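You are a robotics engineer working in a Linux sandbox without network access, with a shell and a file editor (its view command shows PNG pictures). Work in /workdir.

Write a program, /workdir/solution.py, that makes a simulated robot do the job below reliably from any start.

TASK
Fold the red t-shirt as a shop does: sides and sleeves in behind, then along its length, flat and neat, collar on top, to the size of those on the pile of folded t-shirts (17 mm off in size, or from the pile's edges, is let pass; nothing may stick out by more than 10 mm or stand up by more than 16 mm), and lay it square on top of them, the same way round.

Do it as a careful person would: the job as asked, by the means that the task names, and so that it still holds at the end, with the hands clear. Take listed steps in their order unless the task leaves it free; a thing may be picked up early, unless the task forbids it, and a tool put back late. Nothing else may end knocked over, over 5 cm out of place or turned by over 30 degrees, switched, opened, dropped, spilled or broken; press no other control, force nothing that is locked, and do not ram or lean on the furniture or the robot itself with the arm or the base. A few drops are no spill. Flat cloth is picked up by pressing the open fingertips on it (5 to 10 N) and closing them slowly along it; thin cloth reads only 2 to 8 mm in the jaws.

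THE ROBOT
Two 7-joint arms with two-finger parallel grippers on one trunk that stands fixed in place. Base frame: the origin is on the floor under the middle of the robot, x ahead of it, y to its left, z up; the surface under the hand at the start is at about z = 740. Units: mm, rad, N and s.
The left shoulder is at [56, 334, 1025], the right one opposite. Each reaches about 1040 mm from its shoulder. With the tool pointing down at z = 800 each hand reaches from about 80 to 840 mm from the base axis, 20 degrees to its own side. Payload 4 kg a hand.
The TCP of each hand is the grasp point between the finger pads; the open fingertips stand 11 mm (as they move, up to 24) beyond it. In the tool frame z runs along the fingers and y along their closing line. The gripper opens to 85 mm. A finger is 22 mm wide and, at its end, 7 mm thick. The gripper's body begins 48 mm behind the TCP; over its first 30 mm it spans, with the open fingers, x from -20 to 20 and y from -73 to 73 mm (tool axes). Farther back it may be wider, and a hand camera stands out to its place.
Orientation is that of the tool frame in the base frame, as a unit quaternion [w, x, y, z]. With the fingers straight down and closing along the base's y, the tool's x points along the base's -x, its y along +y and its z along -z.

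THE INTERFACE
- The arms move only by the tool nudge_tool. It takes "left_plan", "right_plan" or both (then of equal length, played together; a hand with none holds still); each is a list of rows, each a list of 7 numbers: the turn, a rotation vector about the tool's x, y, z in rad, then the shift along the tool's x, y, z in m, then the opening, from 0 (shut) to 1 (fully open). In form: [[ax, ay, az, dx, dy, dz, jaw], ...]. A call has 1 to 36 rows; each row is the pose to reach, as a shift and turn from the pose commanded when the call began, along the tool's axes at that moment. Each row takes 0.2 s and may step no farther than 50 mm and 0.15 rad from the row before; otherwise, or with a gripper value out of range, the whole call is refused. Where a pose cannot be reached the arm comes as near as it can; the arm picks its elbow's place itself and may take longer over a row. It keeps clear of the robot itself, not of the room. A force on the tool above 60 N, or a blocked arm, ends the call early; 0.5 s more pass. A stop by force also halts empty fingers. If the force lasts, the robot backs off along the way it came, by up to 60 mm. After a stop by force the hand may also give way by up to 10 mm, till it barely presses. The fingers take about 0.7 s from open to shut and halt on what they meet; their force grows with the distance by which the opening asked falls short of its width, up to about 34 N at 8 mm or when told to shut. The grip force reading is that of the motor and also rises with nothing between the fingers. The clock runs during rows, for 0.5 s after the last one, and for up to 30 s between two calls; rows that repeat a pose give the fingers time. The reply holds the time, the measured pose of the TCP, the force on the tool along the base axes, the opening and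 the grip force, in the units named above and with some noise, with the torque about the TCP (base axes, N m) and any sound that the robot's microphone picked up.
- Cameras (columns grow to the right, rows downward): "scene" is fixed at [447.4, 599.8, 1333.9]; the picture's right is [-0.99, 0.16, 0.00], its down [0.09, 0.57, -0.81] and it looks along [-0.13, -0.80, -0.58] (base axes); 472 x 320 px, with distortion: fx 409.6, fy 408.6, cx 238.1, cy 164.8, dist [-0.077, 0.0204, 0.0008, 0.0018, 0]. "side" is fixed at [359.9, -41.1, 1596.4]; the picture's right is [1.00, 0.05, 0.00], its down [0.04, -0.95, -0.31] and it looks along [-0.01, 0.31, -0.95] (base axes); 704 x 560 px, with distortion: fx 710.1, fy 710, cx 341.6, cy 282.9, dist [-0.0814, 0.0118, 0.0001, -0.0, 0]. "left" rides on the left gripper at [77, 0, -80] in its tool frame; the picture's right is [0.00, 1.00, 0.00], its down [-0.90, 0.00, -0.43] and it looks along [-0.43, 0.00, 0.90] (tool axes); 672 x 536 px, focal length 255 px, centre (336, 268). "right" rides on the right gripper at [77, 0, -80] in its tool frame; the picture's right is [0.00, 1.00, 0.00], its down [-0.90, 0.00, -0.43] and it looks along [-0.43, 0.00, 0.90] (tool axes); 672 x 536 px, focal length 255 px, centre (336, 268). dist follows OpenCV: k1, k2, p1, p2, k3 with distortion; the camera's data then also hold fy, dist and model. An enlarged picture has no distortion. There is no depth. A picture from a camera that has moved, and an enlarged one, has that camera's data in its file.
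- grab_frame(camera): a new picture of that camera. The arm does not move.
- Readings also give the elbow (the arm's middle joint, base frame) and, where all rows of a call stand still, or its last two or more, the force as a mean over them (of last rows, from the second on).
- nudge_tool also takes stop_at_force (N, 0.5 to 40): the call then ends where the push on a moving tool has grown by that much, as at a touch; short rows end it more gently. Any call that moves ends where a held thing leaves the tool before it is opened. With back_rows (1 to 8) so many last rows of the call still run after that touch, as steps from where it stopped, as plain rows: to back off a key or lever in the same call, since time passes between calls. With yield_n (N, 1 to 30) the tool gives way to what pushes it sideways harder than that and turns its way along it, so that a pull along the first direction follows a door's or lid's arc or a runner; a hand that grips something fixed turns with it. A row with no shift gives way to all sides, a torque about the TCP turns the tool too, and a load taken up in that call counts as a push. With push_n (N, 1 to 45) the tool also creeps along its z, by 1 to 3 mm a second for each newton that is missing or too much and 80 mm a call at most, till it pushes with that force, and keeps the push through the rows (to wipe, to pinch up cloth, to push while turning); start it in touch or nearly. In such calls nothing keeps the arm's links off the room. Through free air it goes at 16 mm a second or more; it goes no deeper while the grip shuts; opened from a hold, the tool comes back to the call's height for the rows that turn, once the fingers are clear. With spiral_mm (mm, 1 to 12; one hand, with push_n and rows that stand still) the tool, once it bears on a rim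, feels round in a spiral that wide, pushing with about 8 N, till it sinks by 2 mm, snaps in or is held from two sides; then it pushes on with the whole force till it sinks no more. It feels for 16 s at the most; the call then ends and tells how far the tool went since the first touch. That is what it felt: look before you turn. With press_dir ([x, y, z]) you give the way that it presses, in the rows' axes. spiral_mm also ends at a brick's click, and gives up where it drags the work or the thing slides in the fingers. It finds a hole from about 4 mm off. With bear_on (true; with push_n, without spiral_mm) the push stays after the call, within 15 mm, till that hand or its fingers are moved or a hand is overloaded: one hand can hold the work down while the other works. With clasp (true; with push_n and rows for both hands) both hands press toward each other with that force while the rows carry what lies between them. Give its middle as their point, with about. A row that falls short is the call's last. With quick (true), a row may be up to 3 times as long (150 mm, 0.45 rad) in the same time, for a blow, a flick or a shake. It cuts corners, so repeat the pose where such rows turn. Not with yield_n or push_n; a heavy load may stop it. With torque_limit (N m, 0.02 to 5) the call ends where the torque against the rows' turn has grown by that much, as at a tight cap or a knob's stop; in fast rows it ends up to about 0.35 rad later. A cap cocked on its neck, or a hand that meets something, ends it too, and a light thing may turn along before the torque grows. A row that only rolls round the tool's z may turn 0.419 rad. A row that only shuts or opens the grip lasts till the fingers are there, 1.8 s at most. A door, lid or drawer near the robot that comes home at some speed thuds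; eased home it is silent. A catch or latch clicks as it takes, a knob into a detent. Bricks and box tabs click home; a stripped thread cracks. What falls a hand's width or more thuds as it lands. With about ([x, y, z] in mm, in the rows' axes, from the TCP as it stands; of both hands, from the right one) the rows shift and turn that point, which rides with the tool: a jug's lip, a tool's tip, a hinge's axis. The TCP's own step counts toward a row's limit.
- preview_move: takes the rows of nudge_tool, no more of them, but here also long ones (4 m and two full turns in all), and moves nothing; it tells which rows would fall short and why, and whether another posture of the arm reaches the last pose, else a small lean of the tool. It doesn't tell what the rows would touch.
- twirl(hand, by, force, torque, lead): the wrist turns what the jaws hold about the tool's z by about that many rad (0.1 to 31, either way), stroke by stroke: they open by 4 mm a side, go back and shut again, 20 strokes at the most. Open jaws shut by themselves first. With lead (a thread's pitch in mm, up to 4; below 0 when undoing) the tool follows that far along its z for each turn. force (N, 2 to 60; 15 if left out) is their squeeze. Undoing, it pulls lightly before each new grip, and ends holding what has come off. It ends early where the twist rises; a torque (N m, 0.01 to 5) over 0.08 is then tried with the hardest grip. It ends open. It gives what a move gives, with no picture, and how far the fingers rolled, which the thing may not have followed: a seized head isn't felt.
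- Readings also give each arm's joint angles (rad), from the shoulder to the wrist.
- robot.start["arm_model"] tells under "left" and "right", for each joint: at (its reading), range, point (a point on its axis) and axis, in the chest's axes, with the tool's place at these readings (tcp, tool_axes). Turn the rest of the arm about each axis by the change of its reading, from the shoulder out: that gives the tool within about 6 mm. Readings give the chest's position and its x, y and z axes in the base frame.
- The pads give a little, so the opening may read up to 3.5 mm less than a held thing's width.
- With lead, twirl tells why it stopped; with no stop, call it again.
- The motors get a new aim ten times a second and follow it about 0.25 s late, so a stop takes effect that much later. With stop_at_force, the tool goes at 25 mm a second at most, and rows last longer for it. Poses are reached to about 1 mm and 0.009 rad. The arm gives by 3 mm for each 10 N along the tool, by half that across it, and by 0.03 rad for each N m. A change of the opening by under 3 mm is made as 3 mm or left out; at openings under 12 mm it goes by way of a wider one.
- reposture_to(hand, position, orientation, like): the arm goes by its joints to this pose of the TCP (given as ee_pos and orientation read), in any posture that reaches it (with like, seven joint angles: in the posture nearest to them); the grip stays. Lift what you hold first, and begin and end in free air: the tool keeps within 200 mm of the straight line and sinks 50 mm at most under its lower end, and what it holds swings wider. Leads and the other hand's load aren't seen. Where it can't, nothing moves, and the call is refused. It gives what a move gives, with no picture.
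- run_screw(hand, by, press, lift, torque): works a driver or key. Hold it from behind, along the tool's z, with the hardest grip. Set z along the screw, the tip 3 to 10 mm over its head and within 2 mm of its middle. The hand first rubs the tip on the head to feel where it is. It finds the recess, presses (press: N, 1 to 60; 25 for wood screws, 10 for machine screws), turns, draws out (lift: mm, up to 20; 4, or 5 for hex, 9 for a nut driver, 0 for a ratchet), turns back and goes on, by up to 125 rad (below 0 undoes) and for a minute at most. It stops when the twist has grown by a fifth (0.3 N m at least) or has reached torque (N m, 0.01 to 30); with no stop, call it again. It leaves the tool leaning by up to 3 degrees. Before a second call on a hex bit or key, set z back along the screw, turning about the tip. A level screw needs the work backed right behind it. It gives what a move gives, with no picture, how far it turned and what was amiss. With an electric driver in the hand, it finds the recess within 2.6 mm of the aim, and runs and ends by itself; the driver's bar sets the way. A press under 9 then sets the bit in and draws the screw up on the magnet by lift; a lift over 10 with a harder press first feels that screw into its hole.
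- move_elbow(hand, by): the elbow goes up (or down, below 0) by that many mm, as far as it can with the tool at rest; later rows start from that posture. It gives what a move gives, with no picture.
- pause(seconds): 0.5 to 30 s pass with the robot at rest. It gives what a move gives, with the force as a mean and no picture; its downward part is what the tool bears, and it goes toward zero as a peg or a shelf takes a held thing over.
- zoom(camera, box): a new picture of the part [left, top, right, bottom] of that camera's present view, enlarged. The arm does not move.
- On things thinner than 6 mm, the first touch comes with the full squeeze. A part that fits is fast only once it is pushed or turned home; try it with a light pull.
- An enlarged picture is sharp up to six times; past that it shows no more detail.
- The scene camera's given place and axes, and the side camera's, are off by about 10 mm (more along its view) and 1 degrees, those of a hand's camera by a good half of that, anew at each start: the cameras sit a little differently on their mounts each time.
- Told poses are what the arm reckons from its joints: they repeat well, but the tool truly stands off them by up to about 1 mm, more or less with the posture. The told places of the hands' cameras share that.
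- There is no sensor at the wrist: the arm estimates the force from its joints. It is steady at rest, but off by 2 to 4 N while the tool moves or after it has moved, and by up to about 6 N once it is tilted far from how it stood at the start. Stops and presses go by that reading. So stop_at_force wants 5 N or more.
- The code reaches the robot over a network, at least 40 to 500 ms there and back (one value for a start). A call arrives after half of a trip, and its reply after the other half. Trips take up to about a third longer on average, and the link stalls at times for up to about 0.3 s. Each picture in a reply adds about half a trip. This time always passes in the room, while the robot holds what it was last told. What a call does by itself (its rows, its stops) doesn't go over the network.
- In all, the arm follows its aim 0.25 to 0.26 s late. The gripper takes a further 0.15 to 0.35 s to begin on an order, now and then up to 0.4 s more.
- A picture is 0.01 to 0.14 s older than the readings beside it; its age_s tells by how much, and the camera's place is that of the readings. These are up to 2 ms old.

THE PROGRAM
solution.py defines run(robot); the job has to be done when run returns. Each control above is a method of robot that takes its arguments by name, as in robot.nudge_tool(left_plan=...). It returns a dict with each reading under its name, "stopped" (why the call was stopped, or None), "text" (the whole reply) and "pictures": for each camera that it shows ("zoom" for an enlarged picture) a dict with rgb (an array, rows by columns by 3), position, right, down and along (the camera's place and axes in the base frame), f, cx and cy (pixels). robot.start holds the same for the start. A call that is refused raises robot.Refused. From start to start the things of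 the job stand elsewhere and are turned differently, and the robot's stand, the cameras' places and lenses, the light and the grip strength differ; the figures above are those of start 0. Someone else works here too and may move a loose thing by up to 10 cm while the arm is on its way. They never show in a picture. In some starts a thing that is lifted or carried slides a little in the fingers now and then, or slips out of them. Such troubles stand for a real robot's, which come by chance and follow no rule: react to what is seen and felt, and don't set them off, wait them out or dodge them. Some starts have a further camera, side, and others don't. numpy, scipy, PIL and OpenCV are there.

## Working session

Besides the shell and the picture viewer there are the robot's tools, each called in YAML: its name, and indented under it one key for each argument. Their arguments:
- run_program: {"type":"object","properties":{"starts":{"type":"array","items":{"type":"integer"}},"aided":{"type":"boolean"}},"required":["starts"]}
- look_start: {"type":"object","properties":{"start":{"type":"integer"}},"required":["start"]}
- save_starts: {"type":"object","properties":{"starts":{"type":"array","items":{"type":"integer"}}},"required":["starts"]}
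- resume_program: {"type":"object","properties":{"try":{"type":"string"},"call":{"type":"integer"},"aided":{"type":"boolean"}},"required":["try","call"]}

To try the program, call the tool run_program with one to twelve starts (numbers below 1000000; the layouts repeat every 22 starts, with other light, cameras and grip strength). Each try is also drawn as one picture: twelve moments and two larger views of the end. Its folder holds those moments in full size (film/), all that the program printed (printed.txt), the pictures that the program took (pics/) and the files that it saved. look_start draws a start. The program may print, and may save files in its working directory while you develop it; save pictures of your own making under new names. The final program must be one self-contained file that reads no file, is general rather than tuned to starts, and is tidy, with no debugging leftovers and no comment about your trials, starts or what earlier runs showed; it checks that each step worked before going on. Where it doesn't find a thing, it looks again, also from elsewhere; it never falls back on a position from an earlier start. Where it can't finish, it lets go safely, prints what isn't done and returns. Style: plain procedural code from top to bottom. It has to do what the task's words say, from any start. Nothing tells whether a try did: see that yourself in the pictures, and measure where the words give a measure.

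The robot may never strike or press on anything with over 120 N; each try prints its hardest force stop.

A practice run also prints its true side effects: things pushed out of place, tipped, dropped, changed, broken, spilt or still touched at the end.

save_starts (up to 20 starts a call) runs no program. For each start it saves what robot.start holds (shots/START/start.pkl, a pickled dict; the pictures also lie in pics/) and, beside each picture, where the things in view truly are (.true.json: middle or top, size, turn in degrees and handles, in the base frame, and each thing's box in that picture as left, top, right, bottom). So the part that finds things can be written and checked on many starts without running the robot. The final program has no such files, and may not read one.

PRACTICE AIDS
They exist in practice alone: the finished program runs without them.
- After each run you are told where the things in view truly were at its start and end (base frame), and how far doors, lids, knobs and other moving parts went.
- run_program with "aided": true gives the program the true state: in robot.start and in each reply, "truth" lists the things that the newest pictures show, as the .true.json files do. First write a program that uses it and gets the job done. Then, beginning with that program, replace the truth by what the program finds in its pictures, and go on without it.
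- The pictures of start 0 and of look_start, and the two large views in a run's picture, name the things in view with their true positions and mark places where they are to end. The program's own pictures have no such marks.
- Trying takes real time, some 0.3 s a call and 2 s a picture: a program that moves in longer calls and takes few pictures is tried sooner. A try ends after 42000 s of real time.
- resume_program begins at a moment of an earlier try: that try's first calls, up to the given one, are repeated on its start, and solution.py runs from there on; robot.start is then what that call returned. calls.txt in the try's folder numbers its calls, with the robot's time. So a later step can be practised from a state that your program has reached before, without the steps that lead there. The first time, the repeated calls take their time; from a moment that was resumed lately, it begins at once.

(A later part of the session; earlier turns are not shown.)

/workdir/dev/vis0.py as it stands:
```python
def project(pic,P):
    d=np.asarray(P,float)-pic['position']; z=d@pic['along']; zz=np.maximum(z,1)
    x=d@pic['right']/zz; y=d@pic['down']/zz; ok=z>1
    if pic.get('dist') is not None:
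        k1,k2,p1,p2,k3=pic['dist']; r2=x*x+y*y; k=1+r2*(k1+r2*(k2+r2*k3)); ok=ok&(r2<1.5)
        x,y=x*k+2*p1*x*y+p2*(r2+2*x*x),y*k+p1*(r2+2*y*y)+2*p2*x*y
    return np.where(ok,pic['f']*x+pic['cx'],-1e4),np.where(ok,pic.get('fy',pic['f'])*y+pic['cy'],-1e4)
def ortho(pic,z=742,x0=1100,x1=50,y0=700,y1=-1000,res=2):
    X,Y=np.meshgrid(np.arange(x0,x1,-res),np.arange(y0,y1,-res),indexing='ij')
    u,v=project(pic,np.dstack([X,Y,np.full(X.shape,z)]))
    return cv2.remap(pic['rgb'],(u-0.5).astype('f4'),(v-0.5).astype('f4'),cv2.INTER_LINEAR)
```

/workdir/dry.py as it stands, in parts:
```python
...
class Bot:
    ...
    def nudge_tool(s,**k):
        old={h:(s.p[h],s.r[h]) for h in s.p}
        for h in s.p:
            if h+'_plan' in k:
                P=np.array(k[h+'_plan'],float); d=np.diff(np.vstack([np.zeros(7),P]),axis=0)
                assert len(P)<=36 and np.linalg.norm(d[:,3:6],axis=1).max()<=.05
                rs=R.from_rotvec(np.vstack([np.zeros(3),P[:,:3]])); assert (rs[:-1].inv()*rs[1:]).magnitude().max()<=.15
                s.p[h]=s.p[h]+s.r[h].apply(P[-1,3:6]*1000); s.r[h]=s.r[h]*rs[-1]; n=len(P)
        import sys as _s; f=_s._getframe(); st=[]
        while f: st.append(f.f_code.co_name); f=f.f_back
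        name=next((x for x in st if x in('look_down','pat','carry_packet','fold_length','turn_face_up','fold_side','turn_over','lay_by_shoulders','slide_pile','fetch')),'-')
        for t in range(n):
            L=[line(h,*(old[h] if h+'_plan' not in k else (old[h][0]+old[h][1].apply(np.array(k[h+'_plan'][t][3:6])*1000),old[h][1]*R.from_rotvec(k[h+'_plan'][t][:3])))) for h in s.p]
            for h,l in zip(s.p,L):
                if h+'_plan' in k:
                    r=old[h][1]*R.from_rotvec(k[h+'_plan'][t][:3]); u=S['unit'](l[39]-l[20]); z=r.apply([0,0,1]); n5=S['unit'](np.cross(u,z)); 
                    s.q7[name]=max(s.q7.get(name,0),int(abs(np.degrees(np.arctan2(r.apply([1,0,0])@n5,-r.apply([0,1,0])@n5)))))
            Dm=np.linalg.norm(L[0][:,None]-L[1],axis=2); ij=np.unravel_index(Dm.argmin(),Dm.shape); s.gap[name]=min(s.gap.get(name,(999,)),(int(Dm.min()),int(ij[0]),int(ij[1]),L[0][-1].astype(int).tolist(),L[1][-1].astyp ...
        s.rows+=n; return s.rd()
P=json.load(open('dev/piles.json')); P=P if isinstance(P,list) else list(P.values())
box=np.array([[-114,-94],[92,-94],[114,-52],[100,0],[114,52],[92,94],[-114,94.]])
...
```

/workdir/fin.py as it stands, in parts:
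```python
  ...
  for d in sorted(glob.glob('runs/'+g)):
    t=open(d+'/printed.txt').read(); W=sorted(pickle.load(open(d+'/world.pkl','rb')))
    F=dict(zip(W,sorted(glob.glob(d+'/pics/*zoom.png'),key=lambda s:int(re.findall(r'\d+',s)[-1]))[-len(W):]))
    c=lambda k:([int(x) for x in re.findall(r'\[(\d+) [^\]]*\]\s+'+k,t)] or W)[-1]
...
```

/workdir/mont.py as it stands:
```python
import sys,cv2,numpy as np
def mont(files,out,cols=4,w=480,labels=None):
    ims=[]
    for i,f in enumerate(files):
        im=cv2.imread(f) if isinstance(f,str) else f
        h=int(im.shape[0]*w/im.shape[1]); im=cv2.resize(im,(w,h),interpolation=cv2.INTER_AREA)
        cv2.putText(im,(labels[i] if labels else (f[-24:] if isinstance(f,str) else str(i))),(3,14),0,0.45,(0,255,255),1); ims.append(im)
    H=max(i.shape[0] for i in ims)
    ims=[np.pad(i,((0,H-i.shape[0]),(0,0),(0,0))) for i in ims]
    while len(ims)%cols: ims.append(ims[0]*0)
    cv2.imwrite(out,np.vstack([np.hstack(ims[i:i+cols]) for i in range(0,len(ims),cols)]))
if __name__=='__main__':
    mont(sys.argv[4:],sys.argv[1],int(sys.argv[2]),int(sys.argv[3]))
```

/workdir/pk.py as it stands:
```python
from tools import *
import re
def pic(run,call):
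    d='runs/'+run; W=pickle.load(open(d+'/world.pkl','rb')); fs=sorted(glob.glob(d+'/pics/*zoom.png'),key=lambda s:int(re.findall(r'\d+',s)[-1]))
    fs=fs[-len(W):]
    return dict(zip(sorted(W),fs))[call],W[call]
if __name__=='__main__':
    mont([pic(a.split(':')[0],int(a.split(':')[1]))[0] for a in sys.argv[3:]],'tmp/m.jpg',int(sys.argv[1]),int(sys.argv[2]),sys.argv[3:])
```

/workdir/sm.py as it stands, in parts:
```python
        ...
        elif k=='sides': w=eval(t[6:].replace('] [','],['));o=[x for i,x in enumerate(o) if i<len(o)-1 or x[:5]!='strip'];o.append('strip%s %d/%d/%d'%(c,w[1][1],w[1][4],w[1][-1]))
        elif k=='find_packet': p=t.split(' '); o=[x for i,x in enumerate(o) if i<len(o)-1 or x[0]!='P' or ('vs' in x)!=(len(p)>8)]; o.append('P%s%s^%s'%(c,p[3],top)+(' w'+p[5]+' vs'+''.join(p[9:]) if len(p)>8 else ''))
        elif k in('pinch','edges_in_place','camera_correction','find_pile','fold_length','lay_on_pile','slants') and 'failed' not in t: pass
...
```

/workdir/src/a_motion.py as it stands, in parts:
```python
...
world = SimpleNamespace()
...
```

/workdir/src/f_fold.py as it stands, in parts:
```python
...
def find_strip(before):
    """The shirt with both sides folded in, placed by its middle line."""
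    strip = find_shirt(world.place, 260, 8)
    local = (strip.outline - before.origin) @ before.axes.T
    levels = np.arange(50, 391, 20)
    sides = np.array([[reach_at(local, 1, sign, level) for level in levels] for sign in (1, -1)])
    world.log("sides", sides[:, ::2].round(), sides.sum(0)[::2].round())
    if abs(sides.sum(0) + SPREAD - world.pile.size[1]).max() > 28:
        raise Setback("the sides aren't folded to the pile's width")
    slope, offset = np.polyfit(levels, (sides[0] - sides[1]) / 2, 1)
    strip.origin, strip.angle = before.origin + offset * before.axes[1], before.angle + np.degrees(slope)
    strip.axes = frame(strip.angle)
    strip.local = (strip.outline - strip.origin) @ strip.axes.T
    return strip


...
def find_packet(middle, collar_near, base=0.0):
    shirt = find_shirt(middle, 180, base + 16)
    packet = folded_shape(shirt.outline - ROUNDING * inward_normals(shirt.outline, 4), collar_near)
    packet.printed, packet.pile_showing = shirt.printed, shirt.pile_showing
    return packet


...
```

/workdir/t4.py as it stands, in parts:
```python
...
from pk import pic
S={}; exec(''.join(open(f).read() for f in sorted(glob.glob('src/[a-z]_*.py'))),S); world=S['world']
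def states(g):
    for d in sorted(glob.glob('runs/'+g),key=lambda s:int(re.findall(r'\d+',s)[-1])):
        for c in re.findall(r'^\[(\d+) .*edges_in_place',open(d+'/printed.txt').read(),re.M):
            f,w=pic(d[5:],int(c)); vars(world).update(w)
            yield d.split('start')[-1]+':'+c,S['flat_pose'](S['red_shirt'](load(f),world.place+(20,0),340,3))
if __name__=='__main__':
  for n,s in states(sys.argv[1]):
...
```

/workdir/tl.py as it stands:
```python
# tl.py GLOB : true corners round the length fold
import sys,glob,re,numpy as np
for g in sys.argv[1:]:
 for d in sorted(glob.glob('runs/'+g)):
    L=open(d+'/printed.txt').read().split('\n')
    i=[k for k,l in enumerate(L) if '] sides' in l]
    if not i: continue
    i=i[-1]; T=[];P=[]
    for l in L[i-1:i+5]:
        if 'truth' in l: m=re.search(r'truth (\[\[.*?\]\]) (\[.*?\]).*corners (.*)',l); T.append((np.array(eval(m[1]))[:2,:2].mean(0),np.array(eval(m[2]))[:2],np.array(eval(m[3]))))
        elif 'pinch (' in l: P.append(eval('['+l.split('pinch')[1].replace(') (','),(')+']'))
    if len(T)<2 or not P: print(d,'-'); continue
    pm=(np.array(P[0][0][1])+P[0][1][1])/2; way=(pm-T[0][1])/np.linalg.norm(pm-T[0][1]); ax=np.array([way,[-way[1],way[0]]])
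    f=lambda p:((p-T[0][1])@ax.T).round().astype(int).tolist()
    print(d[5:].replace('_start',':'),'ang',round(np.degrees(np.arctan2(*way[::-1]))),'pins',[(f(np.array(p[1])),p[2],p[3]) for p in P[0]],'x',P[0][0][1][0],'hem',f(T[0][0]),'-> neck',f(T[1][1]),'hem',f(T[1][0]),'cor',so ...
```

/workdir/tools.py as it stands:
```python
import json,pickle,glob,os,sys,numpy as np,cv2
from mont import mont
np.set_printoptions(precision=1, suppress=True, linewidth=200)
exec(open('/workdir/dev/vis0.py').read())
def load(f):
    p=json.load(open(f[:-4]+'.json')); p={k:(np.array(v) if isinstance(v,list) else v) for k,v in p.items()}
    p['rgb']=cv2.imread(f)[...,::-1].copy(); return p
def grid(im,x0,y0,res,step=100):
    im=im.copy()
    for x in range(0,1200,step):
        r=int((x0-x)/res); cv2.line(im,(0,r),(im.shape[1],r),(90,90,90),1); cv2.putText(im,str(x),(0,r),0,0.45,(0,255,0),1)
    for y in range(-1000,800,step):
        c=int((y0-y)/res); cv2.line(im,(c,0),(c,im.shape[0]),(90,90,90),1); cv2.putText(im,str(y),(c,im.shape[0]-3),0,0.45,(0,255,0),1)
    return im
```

View /workdir/tmp/m.jpg

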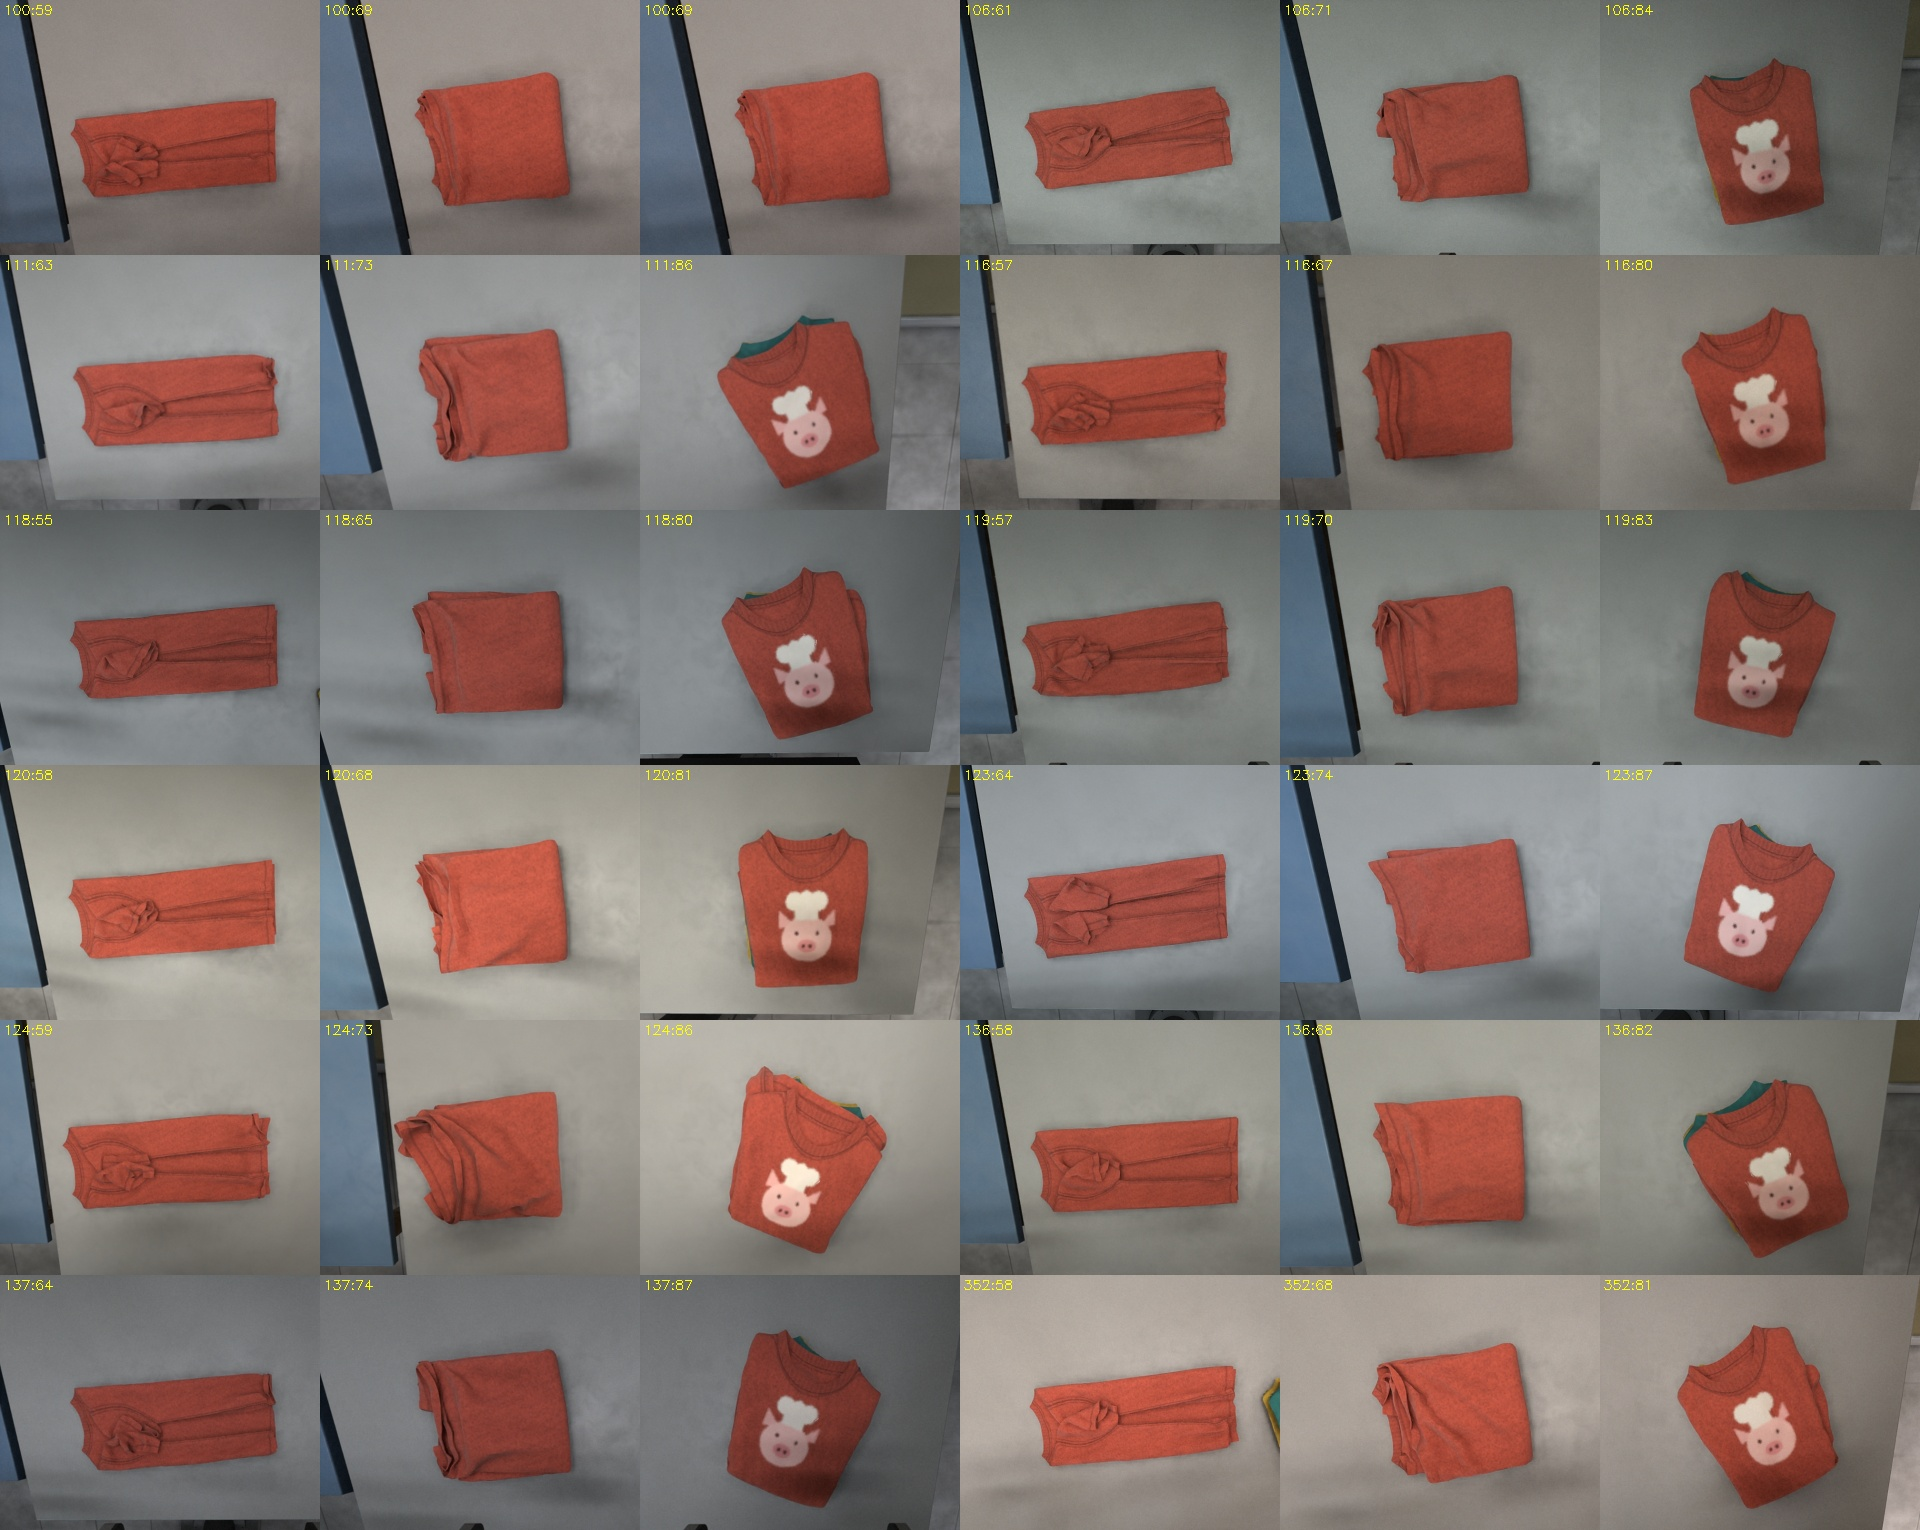

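```bash
cd /workdir && python3 tl.py '042_*' | sed 's/, /,/g'; grep -h -E "NOTE|FORCE" runs/042_*/printed.txt | cut -c1-700; grep -h -B2 -A1 FORCE runs/042_start118/printed.txt | cut -c1-150; grep -h slants runs/042_start{111,136,116,106,352,100}/printed.txt
```

```text
042:100 ang -85 pins [([417,69],3.5,6.8),([417,-69],3.2,6.6)] x 609.0 hem [419,2] -> neck [8,-2] hem [16,-7] cor [[13,75],[18,-89],[210,82],[215,-91]]
042:106 ang -83 pins [([394,63],6.0,6.1),([410,-63],3.7,6.0)] x 682.0 hem [421,0] -> neck [8,-2] hem [4,1] cor [[6,-78],[15,75],[202,-94],[210,68]]
042:111 ang -89 pins [([400,68],4.9,8.3),([415,-68],4.1,3.1)] x 650.0 hem [415,8] -> neck [8,5] hem [-1,-18] cor [[7,74],[12,-93],[200,77],[207,-87]]
042:116 ang -85 pins [([412,66],4.0,5.2),([417,-66],4.3,7.2)] x 625.0 hem [420,-10] -> neck [6,-2] hem [5,-14] cor [[10,77],[16,-87],[209,81],[210,-87]]
042:118 ang -85 pins [([415,67],4.9,11.7),([415,-67],3.6,4.3)] x 611.0 hem [418,-2] -> neck [12,8] hem [1,-1] cor [[0,-85],[3,73],[201,-87],[209,74]]
042:119 ang -84 pins [([403,65],4.4,6.1),([413,-65],3.6,7.9)] x 619.0 hem [423,-1] -> neck [8,6] hem [-2,-2] cor [[9,-78],[14,83],[203,-84],[208,79]]
042:120 ang -85 pins [([415,69],4.0,8.3),([413,-69],4.0,3.5)] x 613.0 hem [418,-1] -> neck [8,4] hem [10,0] cor [[13,-82],[19,90],[207,-81],[211,83]]
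042:123 ang -84 pins [([413,69],4.1,7.7),([411,-69],4.1,6.4)] x 680.0 hem [421,8] -> neck [10,3] hem [4,-6] cor [[-4,75],[9,-90],[207,80],[210,-86]]
042:124 ang -86 pins [([412,71],4.5,3.7),([416,-71],3.6,10.4)] x 619.0 hem [418,-8] -> neck [6,-2] hem [-34,-12] cor [[-40,57],[3,-79],[181,87],[183,-86]]
042:136 ang -87 pins [([414,71],4.0,8.1),([418,-71],3.6,5.0)] x 609.0 hem [422,0] -> neck [8,-2] hem [10,-5] cor [[18,87],[20,-89],[211,-89],[215,86]]
042:137 ang -87 pins [([402,68],4.9,5.3),([416,-68],5.1,8.8)] x 614.0 hem [420,-5] -> neck [9,-2] hem [2,-16] cor [[9,-84],[10,78],[201,77],[210,-94]]
042:352 ang -83 pins [([416,66],3.3,8.3),([415,-66],2.2,7.2)] x 623.0 hem [420,1] -> neck [9,5] hem [27,-14] cor [[17,-72],[19,90],[218,86],[219,-76]]
[74 228s r1437]   NOTE ['left hand out of reach, approached as far as the arm can: row 4 (row 4: the arm would meet the other arm; short by 6.0 mm and 0.0 rad)'] [289.2, -427.4, 858.0] [386.7, -581.7, 866.5] [1.4, 1.2, 0.1, 0.5, 0.2, 1.2, -2.9] [-0.8, 0.5, -0.1, 1.8, -0.2, 0.9, 2.8]
[77 232s r1439]   NOTE ['left hand out of reach, approached as far as the arm can: row 1 (row 1: the arm would meet the other arm; short by 5.0 mm and 0.0 rad)'] [286.6, -428.0, 859.4] [384.5, -582.2, 866.5] [1.4, 1.2, 0.1, 0.5, 0.2, 1.2, -2.9] [-0.9, 0.5, -0.1, 1.8, -0.2, 0.9, 2.9]
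[80 235s r1440]   NOTE ['left hand out of reach, approached as far as the arm can: row 1 (row 1: the arm would meet the other arm; short by 4.0 mm and 0.0 rad)'] [286.7, -427.9, 859.2] [385.3, -581.3, 866.6] [1.4, 1.2, 0.1, 0.5, 0.2, 1.2, -2.9] [-0.8, 0.5, -0.1, 1.8, -0.2, 0.9, 2.8]
[57 195s r1094]   FORCE [-2.7, 19.8, 11.7] [-0.9, -14.4, 4.3]
[55 190s r1058] sides [[84.0, 84.0, 82.0, 82.0, 83.0, 84.0, 84.0, 85.0, 85.0], [79.0, 80.0, 81.0, 81.0, 82.0, 83.0, 84.0, 84.0, 84.0]] [163.0, 163.0, 
[55 190s r1058] fold_length
[57 195s r1094]   FORCE [-2.7, 19.8, 11.7] [-0.9, -14.4, 4.3]
[57 198s r1094]   pinch ('l', [611.0, -111.0], 4.9, 11.7) ('r', [478.0, -122.0], 3.6, 4.3)
[75 253s r1373] slants [(21, 63), (12, 63), (15, 51), (12, 45), (9, 45)]
[70 212s r1255] slants [(9, 54), (9, 54), (9, 48), (9, 45), (9, 45)]
[69 228s r1322] slants [(21, 54), (15, 54), (15, 42), (9, 36), (9, 36)]
[73 240s r1523] slants [(36, 54), (27, 54), (24, 39), (18, 30), (18, 27)]
[70 214s r1209] slants [(15, 18), (18, 15), (9, 9), (9, 6), (9, 6)]
[71 216s r1205] slants [(9, 27), (9, 24), (9, 21), (9, 21), (9, 21)]
```

```bash
cd /workdir && cat > tf.py <<'EOF'
# tf.py GLOB : true final corners in the true pile's frame (pile not slid)
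import sys,glob,re,json,numpy as np
P=json.load(open('dev/piles.json')); P=P if isinstance(P,list) else list(P.values())
for g in sys.argv[1:]:
 for d in sorted(glob.glob('runs/'+g)):
    t=open(d+'/printed.txt').read(); L=t.split('\n'); n=int(d.split('start')[1]); p=P[n%22]; a=np.radians(p[2]); ax=np.array([[np.cos(a),np.sin(a)],[-np.sin(a),np.cos(a)]])
    if 'vs true' not in t or 'slide_pile' in t: continue
    l=[l for l in L if 'truth' in l][-1]; m=re.search(r'truth (\[\[.*?\]\]) (\[.*?\]).*top (\d+).*corners (.*)',l)
    f=lambda q:((np.array(q)[...,:2]-p[:2])@ax.T).round().astype(int).tolist()
    c=f(eval(m[4])); c.sort(key=lambda q:(q[0]>0,q[1]<0))
    pin=eval('['+[l for l in L if 'pinch (' in l][-1].split('pinch')[1].replace(') (','),(')+']')
    print(d[5:].replace('_start',':'),'L%d'%(n%22),p[2],'fold',c[:2],'sh',c[2:],'neck',f(eval(m[2])),'hem',f(eval(m[1])[:2]),m[3],[q[2] for q in pin])
EOF
python3 tf.py '04[12]_*' | sed 's/, /,/g' | grep -v -E "041:(100|112|118|119)"
```

```text
041:104 L16 -2.0 fold [[-124,81],[-107,-92]] sh [[81,109],[84,-99]] neck [96,10] hem [[70,55],[58,-80]] 813 [6.3,5.9]
041:107 L19 7.0 fold [[-123,82],[-119,-86]] sh [[82,90],[78,-108]] neck [91,10] hem [[57,46],[59,-104]] 809 [6.0,6.0]
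041:111 L1 21.0 fold [[-130,92],[-125,-87]] sh [[80,99],[74,-95]] neck [89,19] hem [[53,45],[42,-103]] 809 [5.7,5.1]
041:113 L3 -18.0 fold [[-121,79],[-120,-87]] sh [[91,97],[86,-102]] neck [99,-3] hem [[66,46],[52,-68]] 809 [6.5,5.8]
041:117 L7 -24.0 fold [[-116,86],[-115,-87]] sh [[86,109],[90,-87]] neck [99,12] hem [[82,69],[58,-74]] 810 [7.2,6.4]
041:121 L11 22.0 fold [[-136,83],[-121,-90]] sh [[76,105],[79,-102]] neck [86,16] hem [[53,53],[65,-71]] 809 [6.8,6.4]
041:352 L0 25.0 fold [[-123,85],[-118,-88]] sh [[74,86],[80,-107]] neck [94,-10] hem [[56,44],[73,-73]] 811 [6.3,5.9]
042:106 L18 11.0 fold [[-117,77],[-113,-84]] sh [[91,85],[75,-89]] neck [91,7] hem [[82,48],[60,-45]] 815 [7.1,6.4]
042:111 L1 21.0 fold [[-125,77],[-124,-85]] sh [[78,100],[69,-98]] neck [80,20] hem [[60,79],[70,-87]] 811 [6.8,5.9]
042:116 L6 14.0 fold [[-114,81],[-113,-82]] sh [[87,93],[98,-85]] neck [101,4] hem [[74,36],[68,-65]] 811 [6.0,5.5]
042:118 L8 17.0 fold [[-116,79],[-117,-84]] sh [[82,99],[91,-85]] neck [97,11] hem [[72,49],[75,-64]] 813 [7.6,6.8]
042:120 L10 1.0 fold [[-118,74],[-111,-91]] sh [[85,87],[89,-98]] neck [98,-11] hem [[70,28],[73,-62]] 814 [6.3,6.1]
042:123 L13 -23.0 fold [[-120,77],[-111,-81]] sh [[85,98],[93,-82]] neck [96,18] hem [[81,41],[58,-52]] 810 [8.4,7.2]
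042:136 L4 27.0 fold [[-127,75],[-140,-92]] sh [[78,79],[62,-114]] neck [83,-19] hem [[57,35],[39,-84]] 812 [5.1,6.8]
042:137 L5 -24.0 fold [[-119,78],[-112,-89]] sh [[80,105],[84,-93]] neck [93,15] hem [[77,61],[58,-33]] 814 [5.9,6.5]
042:352 L0 25.0 fold [[-122,75],[-105,-86]] sh [[88,97],[101,-81]] neck [103,10] hem [[68,47],[54,-87]] 814 [7.0,6.3]
```

```bash
cd /workdir && cat t4.py | head -20; cat > so.py <<'EOF'
# so.py GLOB... : top views of the last packet with its seam response
from tools import *
import re
S={}; exec(''.join(open(f).read() for f in sorted(glob.glob('src/[a-z]_*.py'))),S); w=S['world']
def finals(gs):
  for g in gs:
   for d in sorted(glob.glob('runs/'+g)):
    t=open(d+'/printed.txt').read(); WW=pickle.load(open(d+'/world.pkl','rb')); W=sorted(WW)
    F=dict(zip(W,sorted(glob.glob(d+'/pics/*zoom.png'),key=lambda s:int(re.findall(r'\d+',s)[-1]))[-len(W):]))
    c=[int(x) for x in re.findall(r'\[(\d+) [^\]]*\]\s+find_packet[^\n]*vs true',t)]
    if not c: continue
    vars(w).update(WW[c[-1]]); p=load(F[c[-1]])
    s=S['red_shirt'](p,w.pile.middle,165,58); S['find_shirt']=lambda *a:s
    yield d[5:].replace('_start',':'),s,S['find_packet'](w.pile.middle,w.pile.angle,42)
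if __name__=='__main__':
  ims=[];lab=[]
  for n,s,k in finals(sys.argv[1:]):
    v,u=np.mgrid[135:-135:-.7,125:-125:-.7]; m=(k.middle+np.dstack([v,u])@k.axes-s.corner).astype(np.float32)
    ims+= [cv2.remap(s.image,m,None,1)[...,::-1].copy(),cv2.cvtColor(np.clip(cv2.remap(s.seams,m,None,1)*1000,0,255).astype(np.uint8),cv2.COLOR_GRAY2BGR)]; lab+=[n,str(getattr(k,'showing',''))]
  mont(ims,'tmp/m.jpg',8,240,lab)
EOF
python3 so.py 042_start{106,111,116,118,120,123,124,136,137,352} 041_start{111,117,107,104,113,121}
```

```text
from tools import *
import re
from pk import pic
S={}; exec(''.join(open(f).read() for f in sorted(glob.glob('src/[a-z]_*.py'))),S); world=S['world']
def states(g):
    for d in sorted(glob.glob('runs/'+g),key=lambda s:int(re.findall(r'\d+',s)[-1])):
        for c in re.findall(r'^\[(\d+) .*edges_in_place',open(d+'/printed.txt').read(),re.M):
            f,w=pic(d[5:],int(c)); vars(world).update(w)
            yield d.split('start')[-1]+':'+c,S['flat_pose'](S['red_shirt'](load(f),world.place+(20,0),340,3))
if __name__=='__main__':
  for n,s in states(sys.argv[1]):
    if s.area<108000: continue
    edge=S['evenly'](S['FLAT_SHIRT'],6); gaps=S['cKDTree'](s.local).query(edge)[0]
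    sh=gaps[(edge[:,0]<100)&(abs(edge[:,1])<150)]; b=gaps[edge[:,0]>215]
    h=S['hem_corners'](s)
    print(n,int(s.area/1000),'ang %d sh max %.0f p80 %.0f body max %.0f p85 %.0f'%(s.angle,sh.max(),np.percentile(sh,80),b.max(),np.percentile(b,85)),'len %d'%np.ptp(s.local[:,0]),h and int(np.linalg.norm(h[0].tip-h[1].tip)))
```

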